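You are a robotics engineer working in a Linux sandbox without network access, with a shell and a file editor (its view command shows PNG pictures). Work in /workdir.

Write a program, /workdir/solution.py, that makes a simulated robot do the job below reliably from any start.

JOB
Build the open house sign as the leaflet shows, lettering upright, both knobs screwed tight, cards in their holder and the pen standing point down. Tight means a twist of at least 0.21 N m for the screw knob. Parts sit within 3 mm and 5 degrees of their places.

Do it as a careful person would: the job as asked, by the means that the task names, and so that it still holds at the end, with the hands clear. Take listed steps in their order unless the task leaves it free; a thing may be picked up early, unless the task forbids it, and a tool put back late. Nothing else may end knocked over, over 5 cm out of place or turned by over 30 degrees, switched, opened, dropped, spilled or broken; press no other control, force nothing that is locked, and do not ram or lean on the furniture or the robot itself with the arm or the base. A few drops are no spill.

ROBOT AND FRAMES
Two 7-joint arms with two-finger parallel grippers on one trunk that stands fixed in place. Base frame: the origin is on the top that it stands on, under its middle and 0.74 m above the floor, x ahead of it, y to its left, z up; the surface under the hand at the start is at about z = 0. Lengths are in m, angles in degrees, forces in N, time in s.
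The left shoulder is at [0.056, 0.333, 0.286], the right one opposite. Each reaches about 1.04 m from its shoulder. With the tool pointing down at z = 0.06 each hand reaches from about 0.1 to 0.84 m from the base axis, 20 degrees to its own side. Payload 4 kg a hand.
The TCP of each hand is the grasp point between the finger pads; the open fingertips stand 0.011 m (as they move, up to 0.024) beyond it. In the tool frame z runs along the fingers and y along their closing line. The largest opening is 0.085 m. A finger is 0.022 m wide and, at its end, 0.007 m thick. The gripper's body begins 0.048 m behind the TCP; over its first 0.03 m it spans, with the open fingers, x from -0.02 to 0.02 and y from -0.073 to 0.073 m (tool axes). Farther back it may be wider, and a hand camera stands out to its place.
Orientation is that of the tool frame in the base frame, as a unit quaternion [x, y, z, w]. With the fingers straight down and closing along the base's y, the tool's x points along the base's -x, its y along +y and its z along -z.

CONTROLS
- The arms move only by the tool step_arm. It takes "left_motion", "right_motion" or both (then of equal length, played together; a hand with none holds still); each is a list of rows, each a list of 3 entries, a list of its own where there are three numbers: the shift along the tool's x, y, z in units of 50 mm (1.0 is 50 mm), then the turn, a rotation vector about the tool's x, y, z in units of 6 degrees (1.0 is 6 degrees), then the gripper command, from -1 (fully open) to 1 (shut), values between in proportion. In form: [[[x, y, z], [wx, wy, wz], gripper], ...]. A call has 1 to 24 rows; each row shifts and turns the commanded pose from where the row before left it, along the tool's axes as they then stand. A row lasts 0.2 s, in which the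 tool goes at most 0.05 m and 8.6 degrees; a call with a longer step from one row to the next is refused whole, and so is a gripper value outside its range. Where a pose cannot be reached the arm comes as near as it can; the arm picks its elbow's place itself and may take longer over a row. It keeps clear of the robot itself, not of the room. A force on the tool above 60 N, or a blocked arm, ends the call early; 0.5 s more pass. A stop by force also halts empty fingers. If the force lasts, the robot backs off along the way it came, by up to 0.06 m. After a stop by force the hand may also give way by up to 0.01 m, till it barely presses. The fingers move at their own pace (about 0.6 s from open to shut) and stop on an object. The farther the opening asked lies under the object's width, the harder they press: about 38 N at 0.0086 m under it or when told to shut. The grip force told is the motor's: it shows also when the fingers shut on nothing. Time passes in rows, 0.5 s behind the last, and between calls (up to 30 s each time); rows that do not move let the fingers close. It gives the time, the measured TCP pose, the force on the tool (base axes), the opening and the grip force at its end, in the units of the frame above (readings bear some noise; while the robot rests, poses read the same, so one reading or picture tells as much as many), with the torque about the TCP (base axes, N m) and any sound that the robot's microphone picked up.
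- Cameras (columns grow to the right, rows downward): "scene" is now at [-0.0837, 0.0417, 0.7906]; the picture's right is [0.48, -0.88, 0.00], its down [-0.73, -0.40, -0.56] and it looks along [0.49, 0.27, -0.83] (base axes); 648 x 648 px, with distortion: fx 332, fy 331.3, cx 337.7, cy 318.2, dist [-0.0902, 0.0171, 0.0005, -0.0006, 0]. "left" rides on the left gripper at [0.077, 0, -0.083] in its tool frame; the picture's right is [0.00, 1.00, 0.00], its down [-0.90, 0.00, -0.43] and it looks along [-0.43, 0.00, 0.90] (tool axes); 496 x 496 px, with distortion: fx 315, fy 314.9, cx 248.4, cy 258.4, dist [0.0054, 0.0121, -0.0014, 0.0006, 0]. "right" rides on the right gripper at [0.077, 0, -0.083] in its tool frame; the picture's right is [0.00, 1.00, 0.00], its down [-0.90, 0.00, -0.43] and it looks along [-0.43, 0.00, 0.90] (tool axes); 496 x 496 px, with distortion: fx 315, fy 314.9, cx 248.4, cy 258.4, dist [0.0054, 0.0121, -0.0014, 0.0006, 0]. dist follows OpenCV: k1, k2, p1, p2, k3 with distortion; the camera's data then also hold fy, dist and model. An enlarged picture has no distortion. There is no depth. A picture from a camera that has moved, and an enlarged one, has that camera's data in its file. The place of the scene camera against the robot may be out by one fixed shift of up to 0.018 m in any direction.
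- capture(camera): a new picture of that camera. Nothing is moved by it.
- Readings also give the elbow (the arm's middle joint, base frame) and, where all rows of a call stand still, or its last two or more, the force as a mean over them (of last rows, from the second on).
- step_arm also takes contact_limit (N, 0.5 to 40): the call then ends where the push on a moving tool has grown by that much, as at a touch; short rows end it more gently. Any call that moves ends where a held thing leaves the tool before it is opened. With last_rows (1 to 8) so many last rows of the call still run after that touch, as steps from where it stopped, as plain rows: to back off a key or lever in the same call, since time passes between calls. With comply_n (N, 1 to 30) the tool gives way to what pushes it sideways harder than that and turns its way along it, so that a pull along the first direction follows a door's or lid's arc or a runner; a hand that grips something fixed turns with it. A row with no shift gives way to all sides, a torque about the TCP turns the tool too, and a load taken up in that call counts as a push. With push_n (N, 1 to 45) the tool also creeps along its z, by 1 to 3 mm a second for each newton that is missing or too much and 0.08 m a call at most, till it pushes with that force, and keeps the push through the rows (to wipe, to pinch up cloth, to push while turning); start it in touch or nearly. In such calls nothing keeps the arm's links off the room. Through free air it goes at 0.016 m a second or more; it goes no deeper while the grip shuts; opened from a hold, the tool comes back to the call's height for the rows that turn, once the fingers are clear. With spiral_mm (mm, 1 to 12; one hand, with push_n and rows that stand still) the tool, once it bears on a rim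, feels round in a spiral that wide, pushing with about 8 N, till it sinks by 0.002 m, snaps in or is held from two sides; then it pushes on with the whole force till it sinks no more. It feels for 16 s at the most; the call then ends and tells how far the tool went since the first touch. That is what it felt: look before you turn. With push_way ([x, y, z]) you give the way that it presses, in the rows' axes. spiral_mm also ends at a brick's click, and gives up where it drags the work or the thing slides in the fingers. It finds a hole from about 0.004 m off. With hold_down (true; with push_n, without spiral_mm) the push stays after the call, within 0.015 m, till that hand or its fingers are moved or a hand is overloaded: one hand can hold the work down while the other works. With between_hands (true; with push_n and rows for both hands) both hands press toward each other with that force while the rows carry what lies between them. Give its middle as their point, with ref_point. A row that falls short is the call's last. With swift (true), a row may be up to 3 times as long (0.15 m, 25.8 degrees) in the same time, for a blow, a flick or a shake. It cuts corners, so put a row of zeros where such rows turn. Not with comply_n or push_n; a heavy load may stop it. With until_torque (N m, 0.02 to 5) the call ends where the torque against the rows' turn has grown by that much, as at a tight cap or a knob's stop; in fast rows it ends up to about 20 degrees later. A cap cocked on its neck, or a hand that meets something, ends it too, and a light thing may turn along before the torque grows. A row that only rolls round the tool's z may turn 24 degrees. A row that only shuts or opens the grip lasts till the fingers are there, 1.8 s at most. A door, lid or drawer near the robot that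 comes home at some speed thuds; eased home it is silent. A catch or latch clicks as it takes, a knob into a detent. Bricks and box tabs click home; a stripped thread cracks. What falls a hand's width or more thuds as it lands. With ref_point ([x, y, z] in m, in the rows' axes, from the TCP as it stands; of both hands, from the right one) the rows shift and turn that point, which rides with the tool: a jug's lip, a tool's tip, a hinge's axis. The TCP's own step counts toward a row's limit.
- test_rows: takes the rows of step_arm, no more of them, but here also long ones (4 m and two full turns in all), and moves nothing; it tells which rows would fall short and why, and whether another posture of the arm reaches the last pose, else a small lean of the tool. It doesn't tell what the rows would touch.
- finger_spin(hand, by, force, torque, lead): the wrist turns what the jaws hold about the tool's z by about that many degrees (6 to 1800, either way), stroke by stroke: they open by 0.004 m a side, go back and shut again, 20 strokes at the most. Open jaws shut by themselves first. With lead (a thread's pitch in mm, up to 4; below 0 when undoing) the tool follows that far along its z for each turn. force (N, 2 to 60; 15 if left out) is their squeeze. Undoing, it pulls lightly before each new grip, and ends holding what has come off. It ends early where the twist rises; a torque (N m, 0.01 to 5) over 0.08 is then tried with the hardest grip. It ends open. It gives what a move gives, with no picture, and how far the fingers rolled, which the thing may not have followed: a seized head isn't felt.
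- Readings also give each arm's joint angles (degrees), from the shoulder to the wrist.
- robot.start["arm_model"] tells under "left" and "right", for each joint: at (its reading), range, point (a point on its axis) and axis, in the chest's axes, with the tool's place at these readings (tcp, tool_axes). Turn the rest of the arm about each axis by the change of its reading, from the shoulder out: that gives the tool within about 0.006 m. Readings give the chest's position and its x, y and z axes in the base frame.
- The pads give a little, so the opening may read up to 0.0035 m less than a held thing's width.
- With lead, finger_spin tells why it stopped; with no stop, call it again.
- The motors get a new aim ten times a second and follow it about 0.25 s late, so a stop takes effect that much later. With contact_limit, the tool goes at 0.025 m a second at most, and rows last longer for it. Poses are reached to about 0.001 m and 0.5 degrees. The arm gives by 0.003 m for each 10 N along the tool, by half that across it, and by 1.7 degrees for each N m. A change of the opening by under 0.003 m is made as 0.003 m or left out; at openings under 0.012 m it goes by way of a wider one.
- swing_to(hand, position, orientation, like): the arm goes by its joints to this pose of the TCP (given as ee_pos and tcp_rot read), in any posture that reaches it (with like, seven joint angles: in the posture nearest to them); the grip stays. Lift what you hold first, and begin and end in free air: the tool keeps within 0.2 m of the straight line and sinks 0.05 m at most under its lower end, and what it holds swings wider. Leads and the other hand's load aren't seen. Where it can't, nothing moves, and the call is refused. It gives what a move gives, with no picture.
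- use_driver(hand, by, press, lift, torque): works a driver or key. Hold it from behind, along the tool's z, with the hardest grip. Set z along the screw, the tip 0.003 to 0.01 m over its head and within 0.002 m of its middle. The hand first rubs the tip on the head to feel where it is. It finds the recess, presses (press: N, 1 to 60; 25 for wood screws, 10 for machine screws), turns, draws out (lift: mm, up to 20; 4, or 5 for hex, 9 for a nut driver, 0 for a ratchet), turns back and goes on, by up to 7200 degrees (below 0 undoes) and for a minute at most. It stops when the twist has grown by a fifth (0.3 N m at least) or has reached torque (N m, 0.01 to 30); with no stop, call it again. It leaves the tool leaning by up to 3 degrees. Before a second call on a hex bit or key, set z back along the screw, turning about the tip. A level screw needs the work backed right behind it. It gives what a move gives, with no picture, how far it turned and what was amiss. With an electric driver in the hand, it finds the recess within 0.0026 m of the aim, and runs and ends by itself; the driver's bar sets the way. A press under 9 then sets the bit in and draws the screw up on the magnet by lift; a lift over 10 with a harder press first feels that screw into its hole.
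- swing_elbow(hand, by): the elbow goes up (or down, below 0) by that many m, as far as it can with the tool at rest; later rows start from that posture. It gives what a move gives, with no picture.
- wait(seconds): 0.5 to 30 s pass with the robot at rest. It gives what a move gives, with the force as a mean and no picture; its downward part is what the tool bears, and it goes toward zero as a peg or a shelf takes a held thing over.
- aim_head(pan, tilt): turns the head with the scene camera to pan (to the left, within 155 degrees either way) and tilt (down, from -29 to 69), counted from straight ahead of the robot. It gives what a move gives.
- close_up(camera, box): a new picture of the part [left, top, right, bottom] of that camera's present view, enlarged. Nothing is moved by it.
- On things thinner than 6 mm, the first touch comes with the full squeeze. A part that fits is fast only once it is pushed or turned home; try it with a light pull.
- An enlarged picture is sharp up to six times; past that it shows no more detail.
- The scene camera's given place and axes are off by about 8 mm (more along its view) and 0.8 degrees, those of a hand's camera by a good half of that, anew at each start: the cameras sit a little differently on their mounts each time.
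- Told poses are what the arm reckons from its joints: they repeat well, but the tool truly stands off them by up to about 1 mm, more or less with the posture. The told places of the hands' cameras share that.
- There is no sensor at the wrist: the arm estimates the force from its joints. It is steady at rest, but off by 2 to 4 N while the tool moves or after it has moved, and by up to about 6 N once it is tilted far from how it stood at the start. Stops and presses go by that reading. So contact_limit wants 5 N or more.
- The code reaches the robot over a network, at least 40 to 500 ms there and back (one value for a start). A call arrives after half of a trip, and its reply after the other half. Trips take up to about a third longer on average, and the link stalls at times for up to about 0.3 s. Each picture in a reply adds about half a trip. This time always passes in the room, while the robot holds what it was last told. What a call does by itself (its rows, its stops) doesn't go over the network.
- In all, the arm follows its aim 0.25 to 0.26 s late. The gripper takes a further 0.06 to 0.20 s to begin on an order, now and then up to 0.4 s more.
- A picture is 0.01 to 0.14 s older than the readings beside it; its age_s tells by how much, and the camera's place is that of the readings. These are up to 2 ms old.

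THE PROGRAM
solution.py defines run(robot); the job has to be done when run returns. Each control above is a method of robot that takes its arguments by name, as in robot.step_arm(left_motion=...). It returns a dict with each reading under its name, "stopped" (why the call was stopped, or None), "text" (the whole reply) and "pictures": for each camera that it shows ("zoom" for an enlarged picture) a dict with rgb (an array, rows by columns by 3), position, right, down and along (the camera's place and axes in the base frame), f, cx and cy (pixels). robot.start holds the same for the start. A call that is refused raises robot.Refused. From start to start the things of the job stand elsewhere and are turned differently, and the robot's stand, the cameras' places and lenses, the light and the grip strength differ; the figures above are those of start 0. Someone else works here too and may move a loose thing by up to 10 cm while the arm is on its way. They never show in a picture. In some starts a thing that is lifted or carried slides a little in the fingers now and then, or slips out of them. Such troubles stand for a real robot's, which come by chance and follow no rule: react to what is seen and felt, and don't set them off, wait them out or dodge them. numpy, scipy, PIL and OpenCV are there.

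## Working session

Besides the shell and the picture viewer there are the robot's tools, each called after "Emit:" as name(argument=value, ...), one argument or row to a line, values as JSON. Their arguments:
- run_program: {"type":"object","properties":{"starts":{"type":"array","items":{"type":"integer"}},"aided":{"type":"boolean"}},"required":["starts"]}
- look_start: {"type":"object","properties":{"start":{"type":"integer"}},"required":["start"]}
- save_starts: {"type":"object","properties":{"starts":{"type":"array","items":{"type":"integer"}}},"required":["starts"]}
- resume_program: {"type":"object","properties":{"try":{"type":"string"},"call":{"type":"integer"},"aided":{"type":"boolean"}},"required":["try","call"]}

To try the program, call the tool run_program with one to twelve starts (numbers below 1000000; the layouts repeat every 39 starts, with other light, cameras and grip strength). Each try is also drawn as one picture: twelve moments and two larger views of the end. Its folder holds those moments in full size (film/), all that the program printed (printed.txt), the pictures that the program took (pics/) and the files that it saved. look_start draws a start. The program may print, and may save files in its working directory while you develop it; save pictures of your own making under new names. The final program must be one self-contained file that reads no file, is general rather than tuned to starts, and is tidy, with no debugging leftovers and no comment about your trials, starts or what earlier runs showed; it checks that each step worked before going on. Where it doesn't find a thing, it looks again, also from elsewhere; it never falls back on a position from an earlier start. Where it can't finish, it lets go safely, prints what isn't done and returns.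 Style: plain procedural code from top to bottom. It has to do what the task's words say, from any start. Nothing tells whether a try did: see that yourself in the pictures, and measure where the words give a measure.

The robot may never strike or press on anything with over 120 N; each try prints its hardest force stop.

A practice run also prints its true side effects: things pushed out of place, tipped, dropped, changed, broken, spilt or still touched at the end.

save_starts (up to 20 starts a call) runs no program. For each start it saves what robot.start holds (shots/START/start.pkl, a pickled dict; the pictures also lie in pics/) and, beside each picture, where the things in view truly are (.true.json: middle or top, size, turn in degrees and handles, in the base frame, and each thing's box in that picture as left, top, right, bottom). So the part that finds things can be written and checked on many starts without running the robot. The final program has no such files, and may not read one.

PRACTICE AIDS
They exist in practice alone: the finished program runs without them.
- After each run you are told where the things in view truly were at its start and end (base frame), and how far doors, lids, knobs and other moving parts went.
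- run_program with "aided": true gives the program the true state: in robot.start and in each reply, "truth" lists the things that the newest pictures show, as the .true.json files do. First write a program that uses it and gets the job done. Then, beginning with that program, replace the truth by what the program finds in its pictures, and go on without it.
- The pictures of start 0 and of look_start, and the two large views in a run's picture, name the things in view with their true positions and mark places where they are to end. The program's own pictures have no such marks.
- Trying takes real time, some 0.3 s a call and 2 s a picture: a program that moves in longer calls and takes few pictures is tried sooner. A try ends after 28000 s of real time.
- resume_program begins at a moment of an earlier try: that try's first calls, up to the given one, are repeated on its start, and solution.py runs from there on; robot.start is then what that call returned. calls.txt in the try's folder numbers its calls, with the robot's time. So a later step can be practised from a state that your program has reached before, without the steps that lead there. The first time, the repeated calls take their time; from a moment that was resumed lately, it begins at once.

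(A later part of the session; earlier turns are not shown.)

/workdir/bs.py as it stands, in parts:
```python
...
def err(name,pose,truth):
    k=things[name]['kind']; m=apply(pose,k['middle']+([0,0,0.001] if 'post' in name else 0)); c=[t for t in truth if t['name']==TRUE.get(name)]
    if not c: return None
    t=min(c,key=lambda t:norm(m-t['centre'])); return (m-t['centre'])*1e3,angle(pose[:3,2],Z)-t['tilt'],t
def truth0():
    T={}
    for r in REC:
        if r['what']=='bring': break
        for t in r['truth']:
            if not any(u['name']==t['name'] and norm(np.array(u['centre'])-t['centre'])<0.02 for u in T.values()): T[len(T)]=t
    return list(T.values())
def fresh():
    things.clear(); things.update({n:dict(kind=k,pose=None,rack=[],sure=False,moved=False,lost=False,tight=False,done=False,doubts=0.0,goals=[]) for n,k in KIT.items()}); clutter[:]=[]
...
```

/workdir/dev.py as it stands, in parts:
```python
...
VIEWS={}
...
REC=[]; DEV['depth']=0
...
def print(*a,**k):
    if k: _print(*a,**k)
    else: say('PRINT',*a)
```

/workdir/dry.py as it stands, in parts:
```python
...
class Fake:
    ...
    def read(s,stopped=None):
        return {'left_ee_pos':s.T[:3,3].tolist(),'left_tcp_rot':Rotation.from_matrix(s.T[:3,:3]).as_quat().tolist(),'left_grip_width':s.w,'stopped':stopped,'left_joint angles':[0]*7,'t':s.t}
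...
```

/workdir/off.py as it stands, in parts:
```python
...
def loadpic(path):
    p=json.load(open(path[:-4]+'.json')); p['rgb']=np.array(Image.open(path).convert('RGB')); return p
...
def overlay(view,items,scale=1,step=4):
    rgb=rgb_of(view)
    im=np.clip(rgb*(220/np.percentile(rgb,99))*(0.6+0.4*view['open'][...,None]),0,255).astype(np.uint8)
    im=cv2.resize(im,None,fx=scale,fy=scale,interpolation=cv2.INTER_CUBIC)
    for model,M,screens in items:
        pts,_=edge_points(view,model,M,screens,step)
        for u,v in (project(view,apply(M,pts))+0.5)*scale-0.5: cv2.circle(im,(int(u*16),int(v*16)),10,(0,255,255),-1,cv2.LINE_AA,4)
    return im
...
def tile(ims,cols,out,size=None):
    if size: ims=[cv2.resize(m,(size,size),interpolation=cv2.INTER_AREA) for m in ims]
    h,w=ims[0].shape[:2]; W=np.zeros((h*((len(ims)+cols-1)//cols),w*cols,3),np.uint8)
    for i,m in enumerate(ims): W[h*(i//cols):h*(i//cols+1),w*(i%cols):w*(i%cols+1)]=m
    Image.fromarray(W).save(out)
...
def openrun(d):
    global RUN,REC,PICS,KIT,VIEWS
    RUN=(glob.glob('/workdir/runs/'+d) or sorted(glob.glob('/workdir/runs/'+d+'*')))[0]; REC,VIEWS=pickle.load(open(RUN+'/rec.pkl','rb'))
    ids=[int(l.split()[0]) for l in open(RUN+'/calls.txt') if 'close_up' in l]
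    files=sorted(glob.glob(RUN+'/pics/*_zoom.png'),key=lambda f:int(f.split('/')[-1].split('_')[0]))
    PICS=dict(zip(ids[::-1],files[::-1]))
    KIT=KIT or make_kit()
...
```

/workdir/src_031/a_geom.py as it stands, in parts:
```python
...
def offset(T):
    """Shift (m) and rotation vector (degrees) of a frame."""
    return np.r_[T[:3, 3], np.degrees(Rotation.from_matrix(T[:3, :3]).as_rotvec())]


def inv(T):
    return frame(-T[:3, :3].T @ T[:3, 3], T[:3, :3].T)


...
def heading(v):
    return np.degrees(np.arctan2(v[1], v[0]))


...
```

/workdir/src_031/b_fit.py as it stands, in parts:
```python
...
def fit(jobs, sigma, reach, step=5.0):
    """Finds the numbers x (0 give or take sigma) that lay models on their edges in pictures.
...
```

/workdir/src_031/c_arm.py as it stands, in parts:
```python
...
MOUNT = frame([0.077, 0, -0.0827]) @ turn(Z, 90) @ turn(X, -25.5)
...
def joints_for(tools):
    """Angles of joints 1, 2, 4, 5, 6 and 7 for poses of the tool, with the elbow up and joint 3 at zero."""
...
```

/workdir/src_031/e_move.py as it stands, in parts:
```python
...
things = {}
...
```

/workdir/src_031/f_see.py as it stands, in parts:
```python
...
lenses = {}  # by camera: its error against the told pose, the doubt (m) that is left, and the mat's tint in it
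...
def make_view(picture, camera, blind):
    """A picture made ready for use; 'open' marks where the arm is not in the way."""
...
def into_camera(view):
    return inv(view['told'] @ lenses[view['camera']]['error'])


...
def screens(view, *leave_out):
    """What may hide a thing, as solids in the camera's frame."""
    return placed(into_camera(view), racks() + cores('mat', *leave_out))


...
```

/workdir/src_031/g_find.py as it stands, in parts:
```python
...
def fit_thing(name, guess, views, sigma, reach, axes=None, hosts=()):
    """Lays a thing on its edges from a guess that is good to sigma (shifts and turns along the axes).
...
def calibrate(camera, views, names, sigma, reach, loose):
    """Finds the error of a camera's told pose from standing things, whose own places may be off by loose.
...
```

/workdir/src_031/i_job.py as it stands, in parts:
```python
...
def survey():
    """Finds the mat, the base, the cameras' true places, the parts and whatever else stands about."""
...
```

```bash
cd /workdir && cat off.py && cat bs4.py && cat bs.sh && cat > cal.py <<'EOF'
# replay of the survey; overlays the base on the three near pictures
__name__='x'; exec(open('/workdir/bs.py').read())
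openrun(sys.argv[1]); ids=sorted(VIEWS); fresh(); T=truth0(); it=iter(ids); got=[]
def look(camera,*a):
    i=next(it); assert VIEWS[i][0]==camera,(i,camera); lens=lenses[camera]
    v=make_view(loadpic(PICS[i]),camera,VIEWS[i][1]); v['id']=i; got.append(v); return v
travel=lambda *a:None; settle=lambda:None; view_of=lambda *a:None; locate=lambda n:None; find_clutter=lambda v:[]
survey(); e=err('base',things['base']['pose'],T); print('->',round(heading(things['base']['pose'][:3,0]),1),e and e[0].round(1),flush=True)
views=[v for v in got if v['camera']=='left'][-3:]
tile([overlay(v,[(things[n]['kind'],into_camera(v)@things[n]['pose'],screens(v,n)) for n in ['base']],1,5) for v in views],len(views),'a.png',760)
EOF
python cal.py 032_start259
```

```text
# offline helpers: exec(open('off.py').read())
import glob
for f in sorted(glob.glob('/workdir/src/[a-z]_*.py')): exec(compile(open(f).read(),f,'exec'))
import pickle,json,sys,time
from PIL import Image
np.set_printoptions(precision=3,suppress=True,linewidth=200)
hand.update(load=None)
def loadpic(path):
    p=json.load(open(path[:-4]+'.json')); p['rgb']=np.array(Image.open(path).convert('RGB')); return p
def rgb_of(view): return (view['image']*5)**2-10
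def overlay(view,items,scale=1,step=4):
    rgb=rgb_of(view)
    im=np.clip(rgb*(220/np.percentile(rgb,99))*(0.6+0.4*view['open'][...,None]),0,255).astype(np.uint8)
    im=cv2.resize(im,None,fx=scale,fy=scale,interpolation=cv2.INTER_CUBIC)
    for model,M,screens in items:
        pts,_=edge_points(view,model,M,screens,step)
        for u,v in (project(view,apply(M,pts))+0.5)*scale-0.5: cv2.circle(im,(int(u*16),int(v*16)),10,(0,255,255),-1,cv2.LINE_AA,4)
    return im
def show_all(view,scale=1,step=4):
    return overlay(view,[(t['kind'],into_camera(view)@t['pose'],screens(view,n)) for n,t in things.items() if t['pose'] is not None],scale,step)
def tile(ims,cols,out,size=None):
    if size: ims=[cv2.resize(m,(size,size),interpolation=cv2.INTER_AREA) for m in ims]
    h,w=ims[0].shape[:2]; W=np.zeros((h*((len(ims)+cols-1)//cols),w*cols,3),np.uint8)
    for i,m in enumerate(ims): W[h*(i//cols):h*(i//cols+1),w*(i%cols):w*(i%cols+1)]=m
    Image.fromarray(W).save(out)
def brief(name,pose):
    k=things[name]['kind']; m=apply(pose,k['middle'])
    return '(%.4f %.4f %.4f yaw %.1f tilt %.1f)'%(*m,heading(pose[:3,1]),angle(pose[:3,2],Z))
KIT=None
def openrun(d):
    global RUN,REC,PICS,KIT,VIEWS
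    RUN=(glob.glob('/workdir/runs/'+d) or sorted(glob.glob('/workdir/runs/'+d+'*')))[0]; REC,VIEWS=pickle.load(open(RUN+'/rec.pkl','rb'))
    ids=[int(l.split()[0]) for l in open(RUN+'/calls.txt') if 'close_up' in l]
    files=sorted(glob.glob(RUN+'/pics/*_zoom.png'),key=lambda f:int(f.split('/')[-1].split('_')[0]))
    PICS=dict(zip(ids[::-1],files[::-1]))
    KIT=KIT or make_kit()
def restore(r):
    hand['aim']=np.eye(4)
    things.clear(); things.update({n:dict({'homes':[],'pushes':0,'lost':False,'grasp':[],'goals':[],'done':False}|t,kind=KIT[n]) for n,t in r['things'].items()})
    clutter[:]=r['clutter']; lenses.update({k:dict(v) for k,v in r['lenses'].items()}); hand.update(r['hand']); hand['readings']={'left_grip_width':r['width']}
def view_at(i):
    cam,blind,lens=VIEWS[i]; keep=lenses.get(cam); lenses[cam]=lens
    v=make_view(loadpic(PICS[i]),cam,blind); v['id']=i; lenses[cam]=keep or lens; return v
def fits(i): return [r for r in REC if r['what']=='fit' and i in r['views']]
def shot(i,k=-1,others=False):
    r=fits(i)[k]; restore(r); v=view_at(i); things[r['name']]['pose']=r['result']['pose']
    names=[n for n in things if things[n]['pose'] is not None] if others else [r['name'],*r['hosts']]
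    im=overlay(v,[(things[n]['kind'],into_camera(v)@things[n]['pose'],screens(v,n)) for n in names],1,6)
    cv2.putText(im,'%d %.2f'%(i,r['result']['share']),(5,30),0,1,(255,255,0),2); return im
# replay of the two calibrations
__name__='x'; exec(open('/workdir/bs.py').read())
openrun(sys.argv[1]); ids=sorted(VIEWS); fresh(); T=truth0(); it=iter(ids)
def look(camera,*a):
    i=next(it); assert VIEWS[i][0]==camera,(i,camera); lens=lenses[camera]
    v=make_view(loadpic(PICS[i]),camera,VIEWS[i][1]); v['id']=i; return v
travel=lambda *a:None; settle=lambda:None; view_of=lambda *a:None; locate=lambda n:None; find_clutter=lambda v:[]
_c=calibrate; L=[]
def calibrate(c,v,*a):
    r=_c(c,v,*a); L.append((c,len(v),r,round(heading(things['base']['pose'][:3,0])) if things['base']['pose'] is not None else 0)); return r
calibrate_hand_camera(); y=heading(things['base']['pose'][:3,0]); t=time.time(); calibrate_head_camera()
one=[x for x in L if x[1]==1]
print(RUN[-12:],'hand %.2f yaw %.0f'%(L[1][2],y),'afar right %.2f wrong %.2f'%(max(x[2] for x in one if abs(x[3])<20),max(x[2] for x in one if abs(x[3])>20)),'all',[round(x[2],2) for x in L if x[1]==4],'%.0fs'%(time.time()-t),flush=True)
#!/bin/sh
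# runs a benchmark script on two cores: bs.sh script.py runs...
s=$1; shift
[ $# = 0 ] && set -- $(ls runs | grep -E '^02[13]_')
printf '%s\n' "$@" | OMP_NUM_THREADS=1 OPENBLAS_NUM_THREADS=1 xargs -P2 -n1 python $s
-> -0.3 [-0.5 -1.1  0. ]
```

View /workdir/a.png

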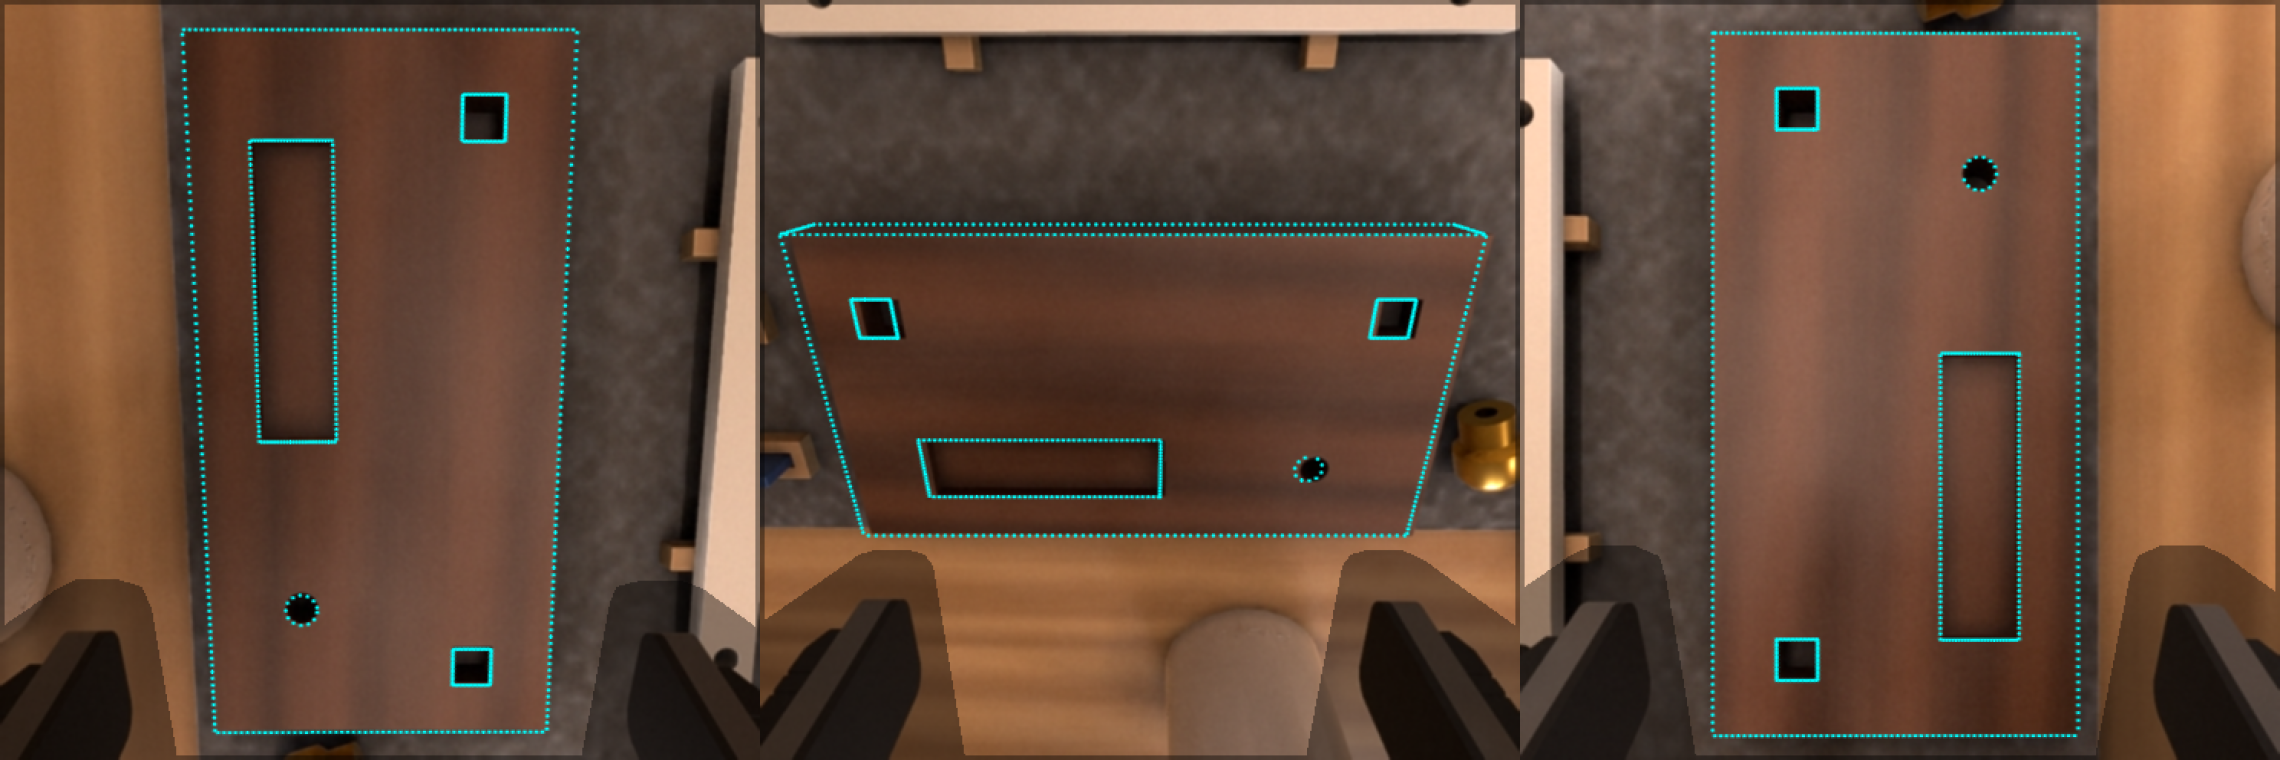

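```bash
cd /workdir && cat src/f_see.py && grep -n "base" src/d_parts.py
```

```text
# ---------------------------------------------------------------- pictures

# A tint is log red/green, log blue/green and log brightness, less the mat's. A colour is a set of soft rules for it:
# weights for the three, and the sums at which the rule begins to hold and holds fully.
UNCOLOURED = [([0.83, 0.55, 0], -0.2, -0.08), ([-0.83, -0.55, 0], -0.16, -0.07), ([0, -1, 0], -0.2, -0.08)]
COLOURS = {
    'walnut': [([0.83, 0.55, -0.03], 0.03, 0.09), ([-0.83, -0.55, 0], -0.35, -0.22)],
    'white': UNCOLOURED + [([1.2, -1.2, 1], 0.15, 0.5), ([-1, 1, -0.22], -0.52, -0.4), ([0, 0, 1], -0.45, 0),
                           ([-0.83, -0.55, 0], -0.09, -0.04)],
    'black': UNCOLOURED + [([0, 0, -1], -0.1, 0.8)],
    'brass': [([0, -1, 0], 0.42, 0.7), ([1, 0, 0], -0.15, 0)],
    'green': [([-0.83, -0.55, 0], 0.08, 0.28), ([0.45, -1, 0], -0.05, 0.08), ([-1, 0, 0], -0.15, -0.03)],
    'red': [([0.83, 0.55, 0], 0.16, 0.36)],
    'blue': [([0.3, 1, 0], 0.05, 0.18), ([-1, 0, 0], -0.3, -0.15)],
    'teal': [([-1, -0.6, 0], 0.1, 0.35), ([-0.45, 1, 0], -0.05, 0.08)],
}

lenses = {}  # by camera: its error against the told pose, the doubt (m) that is left, and the mat's tint in it


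def fill_hull(image, uv, value):
    corners = np.round(np.clip(uv, -20000, 20000)).astype(np.int32)
    cv2.fillConvexPoly(image, cv2.convexHull(corners), value)


def blind_spots(camera):
    """The parts of the left arm that may be in a camera's way, as groups of balls in the base frame."""
    readings = hand['readings']
    balls = balls_at(readings['left_grip_width']).astype(float)
    y, z = balls[:, 1].copy(), balls[:, 2].copy()
    balls[:, :3] = apply(tool_pose(), balls[:, :3])
    groups = [balls[(side * y >= 0) & (z > -0.085)] for side in (-1, 1)]
    if camera == 'scene':
        joints = [SHOULDER * [1, 1, 0], SHOULDER, readings['left_elbow'], balls[-1, :3]]
        groups += [np.c_[[a, b], [radius, radius]] for a, b, radius in zip(joints, joints[1:], (0.055, 0.07, 0.07))]
        groups.append(balls[z < -0.075])
    return groups


def make_view(picture, camera, blind):
    """A picture made ready for use; 'open' marks where the arm is not in the way."""
    rgb = picture['rgb'].astype(np.float32)
    image = cv2.GaussianBlur(np.sqrt(rgb + 10) / 5, (0, 0), 0.8)
    logs = np.log(cv2.GaussianBlur(rgb, (0, 0), 0.8) + 8)
    view = dict(image=image, faint=max(1.5 * np.median(norm(image[:, 2:] - image[:, :-2])), 0.025),
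                tint=np.dstack([logs[..., 0] - logs[..., 1], logs[..., 2] - logs[..., 1], logs.mean(2)]),
                camera=camera, told=told_pose(picture), f=picture['f'],
                centre=np.array([picture['cx'], picture['cy']]), open=np.zeros(rgb.shape[:2], np.uint8))
    palm = int(picture['cy'] + 0.7 * picture['f']) if camera == 'left' else len(rgb)
    view['open'][3:min(palm, len(rgb) - 3), 3:-3] = 1
    for balls in blind:
        rims = balls[:, None, :3] + (balls[:, None, 3:] + lenses[camera]['doubt']) * unit(grid(*[[-1, 0, 1]] * 3))
        points = apply(into_camera(view), rims.reshape(-1, 3))
        fill_hull(view['open'], project(view, points[points[:, 2] > 0.015]), 0)
    return view


def look(camera, points=None, margin=0.012):
    """A picture with the arm at rest, enlarged to the given points."""
    first = hand['robot'].start['pictures'][camera]
    size = full = len(first['rgb'])
    corner = np.zeros(2)
    if points is not None:
        told = tool_pose() @ MOUNT if camera == 'left' else told_pose(first)
        seen = apply(inv(told @ lenses[camera]['error']), points)
        uv = project(dict(f=first['f'], centre=np.array([first['cx'], first['cy']])), seen)
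        rim = margin * first['f'] / np.maximum(seen[:, 2:], 0.03)
        lo, hi = np.clip((uv - rim).min(0), 0, full), np.clip((uv + rim).max(0), 0, full)
        size = int(np.clip((hi - lo).max(), full / 6 + 1, full))
        corner = np.clip((lo + hi - size) / 2, 0, full - size)
    left, top = (int(c) for c in corner)
    picture = hand['robot'].close_up(camera=camera, box=[left, top, left + size, top + size])['pictures']['zoom']
    return make_view(picture, camera, blind_spots(camera))


def told_pose(picture):
    axes = np.array([picture['right'], picture['down'], picture['along']]).T
    return frame(picture['position'], Rotation.from_matrix(axes).as_matrix())


def into_camera(view):
    return inv(view['told'] @ lenses[view['camera']]['error'])


def how_like(tints, colour):
    """How surely tints (less the mat's) are of a colour, or of one of several, from 0 to 1."""
    rules = [np.min([(tints @ np.float32(weights) - low) / (high - low) for weights, low, high in COLOURS[each]], 0)
             for each in colour.split(' or ')]
    return np.clip(np.max(rules, 0), 0, 1)


def likeness(view, colour):
    """For each pixel, how surely it has the colour. For the mat's grey: how much less warm it is than most."""
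    if colour == 'grey':
        warmth = view['tint'][..., 0] - view['tint'][..., 1]
        return np.clip((np.percentile(warmth[view['open'] > 0], 75) - warmth) / 0.3, 0, 1)
    if colour not in view:
        view[colour] = how_like(view['tint'] - lenses[view['camera']]['tint'], colour)
    return view[colour]


def known(*leave_out):
    return [thing for name, thing in things.items() if name not in leave_out and thing['pose'] is not None]


def body_points(name):
    return apply(things[name]['pose'], things[name]['kind']['skin'])


def middle_of(name):
    return apply(things[name]['pose'], things[name]['kind']['middle'])


def racks():
    return [each for thing in things.values() for each in thing['rack']]


def cores(*leave_out):
    return [each for thing in known(*leave_out) for each in placed(thing['pose'], thing['kind']['cores'])]


def screens(view, *leave_out):
    """What may hide a thing, as solids in the camera's frame."""
    return placed(into_camera(view), racks() + cores('mat', *leave_out))


def unclaimed(view, solids):
    """Marks the pixels that show neither the robot nor one of the solids."""
    free = view['open'].copy()
    for S, half in solids + ROBOT_BODY * (view['camera'] == 'left'):
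        points = apply(into_camera(view), skeleton([(S, half)], 0.1))
        if (points[:, 2] > 0.02).sum() > 2:
            fill_hull(free, project(view, points[points[:, 2] > 0.02]), 0)
    return free.astype(np.float32)


def hulls(*leave_out):
    return [each for thing in known(*leave_out) for each in placed(thing['pose'], thing['kind']['hull'])]
92:def base_kind():
230:    return {'mat': make_kind('grey', [([-0.14, -0.36, 0], [0.14, 0.36, MAT_TOP])]), 'base': base_kind(),
```

```bash
cd /workdir && sed -n 1,45p runs/032_start259/calls.txt | cut -c1-220; cat src/c_arm.py; grep -n "def settle" -A14 src/e_move.py; cat > cal2.py <<'EOF'
__name__='x'; exec(open('/workdir/cal.py').read().split('views=[v')[0])
left=[v for v in got if v['camera']=='left']; far,near=left[:3],left[3:]
def shares():
    out=[]
    for v in near+far:
        M=into_camera(v)@things['base']['pose']
        x,t=fit([(v,things['base']['kind'],lambda x:M,screens(v,'base'))],[0],0.001); out.append(t[0,1]/t[0,0])
    return np.round(out,2)
def show(tag): print(tag,(offset(lenses['left']['error'])*[1e3,1e3,1e3,1,1,1]).round(2),(things['base']['pose'][:3,3]*1e3).round(1),round(heading(things['base']['pose'][:3,0]),2),shares())
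show('now'); print([t for t in T if t['name']=='sign base'])
e0,b0=lenses['left']['error'].copy(),things['base']['pose'].copy()
for sub in ([0,1],[0,2],[1,2]):
    lenses['left']['error'],things['base']['pose']=e0.copy(),b0.copy()
    for s,r in ((0.005,0.008),(0.005,0.004),(0.002,0.004)): calibrate('left',[near[i] for i in sub]+far,['base'],s,r,0.003)
    show(sub)
for v in near:
    r=fit_thing('base',b0,[v],[0.003,0.003,0.003,1,1,1],0.004); print(r['share'],(offset(inv(b0)@r['pose'])*[1e3,1e3,1e3,1,1,1]).round(2))
EOF
python cal2.py 032_start259
```

```text
1 6.2 s step_arm
2 7.5 s step_arm
3 8.8 s step_arm
4 14.2 s step_arm
5 19.8 s step_arm
6 22.0 s step_arm
7 24.8 s swing_to
8 25.9 s wait
9 26.0 s close_up
10 30.8 s step_arm
11 31.9 s wait
12 32.0 s close_up
13 37.1 s step_arm
14 38.3 s wait
15 38.4 s close_up
16 42.9 s step_arm
17 45.7 s swing_to
18 46.8 s wait
19 47.0 s close_up
20 47.2 s close_up
21 47.4 s close_up
22 47.7 s close_up
23 81.4 s step_arm
24 82.5 s wait
25 82.6 s close_up
26 88.0 s step_arm
27 89.1 s wait
28 89.2 s close_up
29 94.8 s step_arm
30 95.9 s wait
31 96.0 s close_up
32 100.8 s step_arm
33 105.9 s step_arm
34 107.0 s wait
35 107.1 s close_up
36 110.1 s step_arm
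37 111.2 s wait
38 111.3 s close_up
39 111.5 s close_up
40 127.6 s step_arm
41 129.5 s step_arm
42 130.6 s wait
43 130.7 s close_up
44 134.9 s step_arm
45 136.1 s wait

# ---------------------------------------------------------------- the arm's shape and reach

SHOULDER = np.array([0.06, 0.33, 0.286])
UPPER_ARM, FOREARM, HAND, SIDESTEP = 0.4208, 0.3143, 0.3095, 0.0246
JOINT_LOW = np.array([-150, -60, 10, -105, 8, -165])
JOINT_HIGH = np.array([100, 100, 144.5, 105, 112, 165])
DOWN = turn(Y, 180)
MOUNT = frame([0.077, 0, -0.0827]) @ turn(Z, 90) @ turn(X, -25.5)
WIDEST = 0.0853
# the left arm's foot with the room that the robot keeps round it, and the head's mast
ROBOT_BODY = [solid([-0.0152, -0.0568, 0], [0.0152, 0.0568, 0.34], frame([0.0615, 0.332, 0]) @ turn(Z, a))
              for a in range(0, 180, 30)] + [solid([-0.05, -0.045, 0], [0.06, 0.045, 0.9])]
RIGHT_ARM = [solid([0, -0.6, 0], [0.22, -0.27, 0.8]), solid([0, -0.6, 0.38], [0.6, -0.42, 0.8])]


def fingertip(width):
    """How far the fingers end beyond the TCP."""
    return np.sqrt(0.0575 ** 2 - (width / 2 - 0.0057) ** 2) - 0.033


def chain(a, b, count, xs, radius):
    """Balls along a finger's link from a to b (both given as y, z)."""
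    return [(x, y, z, radius) for y, z in np.linspace(a, b, count) for x in xs]


def hand_balls(width):
    """The gripper, its camera and the wrist as balls (x, y, z, radius) in the tool's frame."""
    w, tip = width / 2, fingertip(width)
    crank = 0.8 * (1 - width / WIDEST)
    knuckle = (0.0306 + 0.0317 * np.cos(crank - 0.12), -0.0835 + 0.0317 * np.sin(crank - 0.12))
    joint = (w + 0.0257, tip - 0.052)
    finger = (chain((w, tip), (w + 0.0065, tip), 2, (-0.011, 0, 0.011), 0)
              + chain((w + 0.0033, tip - 0.007), (w + 0.0033, tip - 0.034), 4, (-0.0077, 0.0077), 0.0033)
              + chain((w + 0.008, tip - 0.011), (w + 0.008, tip - 0.035), 3, (-0.003, 0.003), 0.005)
              + chain((w + 0.016, tip - 0.044), joint, 2, (0,), 0.008)
              + chain(joint, knuckle, 5, (0,), 0.0075)
              + chain((0.046, -0.08), (0.046, -0.08), 1, (0,), 0.012)
              + chain((w + 0.0085, tip - 0.0445), (0.0132, -0.0775), 3, (-0.0135, 0.0135), 0.006))
    side = finger + [(-0.015, 0.022, -0.08, 0.016), (0.015, 0.022, -0.08, 0.016), (0.058, 0.025, -0.175, 0.025)]
    middle = ([(0, 0, -0.1, 0.038), (0.083, 0, -0.097, 0.021), (0.055, 0, -0.112, 0.014),
               (-0.04, 0, -0.105, 0.02), (-0.04, 0, -0.128, 0.02)]
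              + [(0, 0, z, 0.046) for z in (-0.135, -0.17, -0.21, -0.25)] + [(0, 0, -HAND, 0.06)])
    return np.vstack([side, np.array(side) * [1, -1, 1, 1], middle])


HAND_BALLS = np.array([hand_balls(mm / 1000) for mm in range(86)], np.float32)


def balls_at(width):
    return HAND_BALLS[np.clip(np.round(np.asarray(width) * 1000).astype(int), 0, 85)]


def clearance(tools, balls, solids, floor=0.0):
    """The least gap (up to 0.04 m) between the balls and the table or the solids, for each pose of the tool."""
    tools = tools.astype(np.float32)
    centres = balls[..., :3].astype(np.float32) @ tools[:, :3, :3].transpose(0, 2, 1) + tools[:, None, :3, 3]
    radii = np.broadcast_to(balls[..., 3], centres.shape[:2])
    least = np.minimum((centres[..., 2] - radii).min(1) - floor, 0.04)
    lo, hi = centres.min(0) - radii[0, :, None] - 0.04, centres.max(0) + radii[0, :, None] + 0.04
    for S, half in solids:
        span = np.abs(S[:3, :3]) @ half
        near = ((lo < S[:3, 3] + span) & (hi > S[:3, 3] - span)).all(1)
        if near.any():
            q = np.abs((centres[:, near] - np.float32(S[:3, 3])) @ np.float32(S[:3, :3])) - np.float32(half)
            outside = np.maximum(q, 0)
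            gaps = np.sqrt(np.einsum('nki,nki->nk', outside, outside)) - radii[:, near]
            least = np.minimum(least, np.where(gaps > 0, gaps, -1).min(1))
    return least


def turns(axis, degrees):
    return Rotation.from_rotvec(np.radians(degrees)[:, None] * axis).as_matrix()


def joints_for(tools):
    """Angles of joints 1, 2, 4, 5, 6 and 7 for poses of the tool, with the elbow up and joint 3 at zero."""
    x, y, h = (tools[:, :3, 3] - HAND * tools[:, :3, 2] - SHOULDER).T
    r = np.sqrt(np.maximum(x * x + y * y - SIDESTEP ** 2, 1e-6))
    d = np.hypot(r, h)
    lift = np.arccos(np.clip((UPPER_ARM ** 2 + d * d - FOREARM ** 2) / (2 * UPPER_ARM * d), -1, 1))
    bend = np.arccos(np.clip((d * d - UPPER_ARM ** 2 - FOREARM ** 2) / (2 * UPPER_ARM * FOREARM), -1, 1))
    j1, j2, j4 = np.degrees([np.arctan2(SIDESTEP, r) - np.arctan2(y, x), np.arctan2(r, h) - lift, bend])
    W = turns(Y, -j2 - j4) @ turns(Z, j1) @ tools[:, :3, :3]
    j5, j6, j7 = np.degrees([np.arctan2(W[:, 1, 2], W[:, 0, 2]), np.arccos(np.clip(W[:, 2, 2], -1, 1)),
                             np.arctan2(-W[:, 2, 1], W[:, 2, 0])])
    return np.c_[j1, j2, j4, j5, j6, j7]


def tools_for(joints):
    j1, j2, j4, j5, j6, j7 = joints.T
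    plane = turns(Z, -j1)
    upper, fore = plane @ turns(Y, j2), plane @ turns(Y, j2 + j4)
    tools = np.tile(np.eye(4), (len(joints), 1, 1))
    tools[:, :3, :3] = fore @ turns(Z, j5) @ turns(Y, j6) @ turns(Z, j7 + 180)
    tools[:, :3, 3] = (SHOULDER + SIDESTEP * plane[:, :, 1] + UPPER_ARM * upper[:, :, 2] + FOREARM * fore[:, :, 2]
                       + HAND * tools[:, :3, 2])
    return tools


def strain(tools):
    """Zero for poses that the arm reaches with ease, more near its limits, infinite beyond them."""
    joints = joints_for(tools)
    spare = np.minimum(joints - JOINT_LOW, JOINT_HIGH - joints) / [20, 20, 7, 30, 15, 25]
    return np.where(spare.min(1) < 0, np.inf, (np.maximum(1 - spare, 0) ** 2).sum(1))
74:def settle():
75-    hand['readings'] = hand['robot'].wait(seconds=0.5)
76-
77-
78-def set_opening(width):
79-    """Opens or shuts the fingers, and gives the opening that they reach."""
80-    hand['opening'] = min(width, WIDEST)
81-    follow([hand['aim']])
82-    return grip_width()
83-
84-
85-def walls():
86-    """The table stands in a corner: solids beyond the mat's far side and beyond its left end."""
87-    if things['mat']['pose'] is None:
88-        return []
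-> -0.3 [-0.5 -1.1  0. ]
now [ 1.78 -1.39  2.73  0.08  0.03  0.47] [244.5 388.9  34. ] -0.26 [0.84 0.61 0.94 0.89 0.87 0.81]
[{'name': 'sign base', 'centre': [0.245, 0.39, 0.021], 'size': [0.25, 0.13, 0.026], 'yaw': -90.0, 'tilt': 0, 'foot_top_z': [0.008, 0.034]}]
[0, 1] [ 1.48  0.7   2.34  0.21 -0.17 -0.01] [243.1 388.1  34. ] 0.2 [0.96 0.88 0.21 0.92 0.92 0.81]
[0, 2] [ 0.73 -1.66  3.    0.03  0.26  0.63] [244.5 388.9  34. ] -0.37 [0.8  0.59 0.97 0.92 0.8  0.87]
[1, 2] [ 0.98 -1.92  3.05  0.01  0.22  0.6 ] [244.5 388.7  34. ] -0.38 [0.71 0.58 0.97 0.92 0.83 0.88]
0.96165044480463 [ 0.13  0.86 -1.13 -0.29 -0.12 -0.02]
0.9006445873069038 [-0.24 -2.62 -1.08 -0.64 -0.02  0.07]
0.9688179973409725 [-0.03  0.01 -0.03 -0.14  0.02 -0.1 ]
```

```bash
cd /workdir && cat dev.py | head -80; ls runs/032_start259 | head -20; ls -d runs/*_start25 runs/*_start64 runs/*_start103 runs/*_start142 runs/*_start181 runs/*_start220 2>/dev/null; awk '$1>=22 && $1<=33' runs/032_start259/log.txt | cut -c1-200 | grep -v "spot\| fit "
```

```text
# ================= development hooks
import pickle, time, os, traceback
OUT=open('log.txt','w'); np.set_printoptions(precision=2,suppress=True,linewidth=220)
DEV=dict(calls=0,truth=[],n=0,pics=0)
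TRUE={'first post':'grooved post','second post':'grooved post','green strip':'green sign strip','red panel':'red sign panel','blue strip':'blue sign strip','rail':'cap rail','first knob':'screw knob','second knob':'screw knob','holder':'card holder','cards':'business card pack','pen':'guest pen','base':'sign base'}
def say(*a): print('%3d %5.1f'%(DEV['calls'],hand['readings']['t']),*a,file=OUT,flush=True)
def brief(name,pose):
    k=things[name]['kind']; m=apply(pose,k['middle']+([0,0,0.001] if 'post' in name else 0))
    s='(%.4f %.4f %.4f y%.1f t%.1f)'%(*m,heading(pose[:3,1] if abs(pose[2,2])>.8 else pose[:3,2]),angle(pose[:3,2],Z))
    c=[t for t in DEV['truth'] if t['name']==TRUE.get(name)]
    if c:
        t=min(c,key=lambda t:norm(m-t['centre'])); s+=' err%s T[y%g t%g]'%(((m-t['centre'])*1e3).round(1),t['yaw'],t['tilt'])
    return s
def mm(T): return (offset(T)*[1e3,1e3,1e3,1,1,1]).round(1)
START=int(os.getcwd().split('start')[-1]) if 'start' in os.getcwd() else -1
DROPS=eval(open('/workdir/drops.txt').read()).get(START,{}); SKIP=DROPS.pop('skip',[])
ORDER=[n for n in ORDER if n not in SKIP]
if 'first knob' in SKIP: stand_knobs_up=lambda:None
class Spy:
    def __init__(s,r): s.r=r; s.start=r.start; s.Refused=r.Refused
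    def __getattr__(s,k):
        def f(**a):
            if k=='step_arm' and 'left_motion' in a and hand.get('load') and DROPS.get(hand['load'][0]) and not set(a)-{'left_motion'} and a['left_motion'][0][2]==1:
                name=hand['load'][0]; rows=a['left_motion']; todo=DROPS[name]
                if todo[0]>=len(rows): todo[0]-=len(rows)
                else:
                    n=todo.pop(0); g=1-2*min(grip_width()+0.008,WIDEST)/WIDEST; still=[[0,0,0],[0,0,0],g]
                    s.r.step_arm(left_motion=rows[:n]+[[r[0],r[1],g] for r in rows[n:n+2]]+[still]*2); out=s.r.step_arm(left_motion=[[[0,0,0],[0,0,0],1]]); DEV['calls']+=2
                    say('   TEST DROP',name,out['left_ee_pos'],out['left_grip_width']); return dict(out,stopped='dropped for a test')
            try: out=getattr(s.r,k)(**a)
            except s.r.Refused as e: DEV['calls']+=1; say('REFUSED',k,e); raise
            DEV['calls']+=1
            if out.get('truth'): DEV['truth']=out['truth']
            if k=='close_up': DEV['pics']+=1
            if out.get('stopped'): say('   stop:',k,'contact' if 'as much as was asked' in out['stopped'] else out['stopped'][:110],'F',out.get('left_wrist_force'),'w',out.get('left_grip_width'))
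            if k=='finger_spin': say('   spin:',out.get('fingers rolled'),out['left_ee_pos'],out['left_ft_torque'])
            if k.startswith('swing'): say('   swing',hand['readings']['left_joint angles'],'->',out['left_joint angles'])
            snd=[v for kk,v in out.items() if 'sound' in kk or 'heard' in kk]
            if snd: say('   SOUND',snd)
            return out
        return f
def hook(name,after=None,before=None):
    f=globals()[name]
    def g(*a,**k):
        if before: before(*a,**k)
        t=time.process_time()
        try: r=f(*a,**k)
        except Trouble as e:
            if not getattr(e,'said',0): say('TROUBLE in',name,':',e); e.said=1
            raise
        DEV['dt']=time.process_time()-t
        if after: after(r,*a,**k)
        return r
    globals()[name]=g
_make_view=make_view
VIEWS={}
def make_view(picture,camera,blind):
    v=_make_view(picture,camera,blind); v['id']=DEV['calls']; VIEWS[v['id']]=(camera,[b.astype(np.float32) for b in blind],dict(lenses[camera])); return v
def state():
    return dict(things={n:{k:v for k,v in t.items() if k!='kind'} for n,t in things.items()},clutter=list(clutter),hand={k:v for k,v in hand.items() if k not in('robot','readings')},width=hand['readings']['left_grip_width'],truth=DEV['truth'],call=DEV['calls'],lenses={k:dict(v) for k,v in lenses.items()})
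def plain(x):
    if isinstance(x,dict): return {k:plain(v) for k,v in x.items() if k!='go'}
    return [plain(v) for v in x] if isinstance(x,list) else x
REC=[]; DEV['depth']=0
def show_fit(r,name,guesses,views,sigma,reach,axes=None,hosts=()):
    if len(views)<4: say('   fit',name,'pic',views[0]['id'],'n',len(guesses),'sh %.2f p %.2f'%(r['share'],r['paint']),brief(name,r['pose']),'amiss %.2f'%r['amiss'] if hosts else '')
    REC.append(dict(state(),what='fit',name=name,result=r,guesses=guesses,views=[v['id'] for v in views],sigma=sigma,reach=reach,axes=axes,hosts=hosts))
def bf_after(*a): DEV['depth']=0; show_fit(*a)
hook('best_fit',bf_after,lambda *a:DEV.update(depth=1))
hook('fit_thing',lambda r,name,guess,*a:DEV['depth'] or show_fit(r,name,[guess],*a))
hook('spot',lambda r,name,*a:say('spot',name,r and brief(name,things[name]['pose']),'%.1fs'%DEV['dt']))
hook('calibrate',lambda r,c,v,*a:len(v)==1 or say('calibrate %.2f'%r,c,mm(lenses[c]['error']),brief('base',things['base']['pose']) if things['base']['pose'] is not None else ''))
def tl(T): return '(%.3f %.3f %.3f lean %.0f cam %.0f)'%(*T[:3,3],angle(T[:3,2],-Z),heading(T[:3,0]))
def plan_after(r,name,goals,onward):
    say('plan',name,'cost %.1f'%r['cost'],'tool',tl(r['tool']),'grasp',mm(things[name]['kind']['grasps'][things[name]['grasp'][0]])[:3],'w%.0f'%(r['width']*1e3),'askew'*int(r['askew']),'to',r['place']['pose'][:3,3].round(3).tolist(),'t%.0f'%angle(r['place']['pose'][:3,2],Z),'%.1fs'%DEV['dt'])
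hook('plan_move',plan_after,lambda name,goals,onward:REC.append(dict(state(),what='plan',name=name,goals=goals)))
def ml_before(*a): DEV['within']=hand['load'][1]
hook('measure_load',lambda r,*a:say('load moved',mm(hand['load'][1]@inv(DEV['within'])),'host shift',mm(inv(tool_pose())@r@tool_pose()),'w',hand['readings']['left_grip_width']),ml_before)
hook('lower_into',lambda r,*a:say('lowered short %.1f'%(r*1e3),'feel',a[2]*1e3,'off',((tool_pose()@hand['load'][1])[:2,3]-a[1][:2,3])*1e3,tl(tool_pose()),'F',hand['readings']['left_wrist_force']))
calls.txt
end.pkl
film
film.png
first.pkl
log.txt
pics
printed.txt
rec.pkl
solution.py
runs/023_start64
runs/024_start64
runs/026_start103
 22  46.8 calibrate 0.84 scene [10.6 14.8 -1.8  0.3 -0.3 -0.4] (0.2437 0.3877 0.0210 y90.0 t0.0)
 31  95.9 calibrate 0.71 left [ 2.6 -0.5  1.6  0.2 -0.1  0.2] (0.2444 0.3879 0.0210 y89.9 t0.0) err[-0.6 -2.1  0. ] T[y-90 t0]
 31  95.9 calibrate 0.80 left [ 1.6 -1.7  2.9  0.   0.1  0.5] (0.2445 0.3889 0.0210 y89.8 t0.0) err[-0.5 -1.1  0. ] T[y-90 t0]
 31  95.9 calibrate 0.80 left [ 1.5 -1.7  2.9  0.   0.1  0.5] (0.2445 0.3889 0.0210 y89.7 t0.0) err[-0.5 -1.1  0. ] T[y-90 t0]
 31  95.9 calibrate 0.82 left [ 1.8 -1.4  2.7  0.1  0.   0.5] (0.2445 0.3890 0.0210 y89.7 t0.0) err[-0.5 -1.   0. ] T[y-90 t0]
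 31  95.9 calibrate 0.81 scene [12.   8.3 -1.  -0.1 -0.4 -0.1] (0.2445 0.3889 0.0210 y89.7 t0.0) err[-0.5 -1.1  0. ] T[y-90 t0]
 31  95.9 calibrate 0.81 scene [12.2  7.  -1.2 -0.2 -0.4 -0.1] (0.2445 0.3889 0.0210 y89.7 t0.0) err[-0.5 -1.1  0. ] T[y-90 t0]
```

```bash
cd /workdir && cat >> cal2.py <<'EOF'
for v in near+far:
    tool=v['told']@inv(MOUNT); p=json.load(open(PICS[v['id']][:-4]+'.json'))
    print(v['id'],tool[:3,3].round(4),joints_for(tool[None]).round(1),{k:p[k] for k in p if k not in('position','right','down','along')})
seen=None
for r in REC:
    for t in r['truth']:
        if t['name']=='sign base' and (t['centre'],t['yaw'])!=seen: seen=(t['centre'],t['yaw']); print(r['what'],r.get('views'),seen)
EOF
python cal2.py 032_start259 | tail -12; python - <<'EOF'
import json,glob
for t in json.load(open(glob.glob('/workdir/shots/25/pics/*scene.true.json')[0])).get('things',[]) if 0 else []: pass
d=json.load(open(glob.glob('/workdir/shots/25/pics/*scene.true.json')[0]))
for t in (d if isinstance(d,list) else d['things']):
    if 'base' in t['name']: print(t)
EOF
```

```text
[0, 2] [ 0.73 -1.66  3.    0.03  0.26  0.63] [244.5 388.9  34. ] -0.37 [0.8  0.59 0.97 0.92 0.8  0.87]
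[1, 2] [ 0.98 -1.92  3.05  0.01  0.22  0.6 ] [244.5 388.7  34. ] -0.38 [0.71 0.58 0.97 0.92 0.83 0.88]
0.96165044480463 [ 0.13  0.86 -1.13 -0.29 -0.12 -0.02]
0.9006445873069038 [-0.24 -2.62 -1.08 -0.64 -0.02  0.07]
0.9688179973409725 [-0.03  0.01 -0.03 -0.14  0.02 -0.1 ]
25 [0.243 0.349 0.185] [[  26.4   -3.9  139.1   17.4   53.2 -128. ]] {'f': 446.7, 'cx': 249.4, 'cy': 321.5, 'age_s': 0.037}
28 [0.259 0.387 0.189] [[ -7.9  -0.8 132.5   1.   52.8   7.1]] {'f': 395.4, 'cx': 249.2, 'cy': 311.2, 'age_s': 0.051}
31 [0.243 0.452 0.177] [[-49.9  14.7 124.2 -18.3  62.3 151.2]] {'f': 454.2, 'cx': 250.8, 'cy': 301.4, 'age_s': 0.052}
9 [0.317 0.058 0.442] [[ 33.3  -3.2  90.5 -21.5  78.8  58.1]] {'f': 317.5, 'cx': 248.6, 'cy': 257.3, 'age_s': 0.034}
12 [0.385 0.35  0.441] [[  1.2 -16.7 100.9   0.3  70.4  -1.3]] {'f': 317.5, 'cx': 248.6, 'cy': 257.3, 'age_s': 0.04}
15 [0.317 0.603 0.442] [[-23.8  -3.   90.2  23.3  82.7 -67.1]] {'f': 317.5, 'cx': 248.6, 'cy': 257.3, 'age_s': 0.048}
fit [25, 28, 31] ([0.245, 0.39, 0.021], -90.0)
{'name': 'sign base', 'centre': [0.245, 0.39, 0.021], 'size': [0.25, 0.13, 0.026], 'yaw': -90.0, 'tilt': 0, 'foot_top_z': [0.008, 0.034], 'box': [294, 326, 381, 406]}
```

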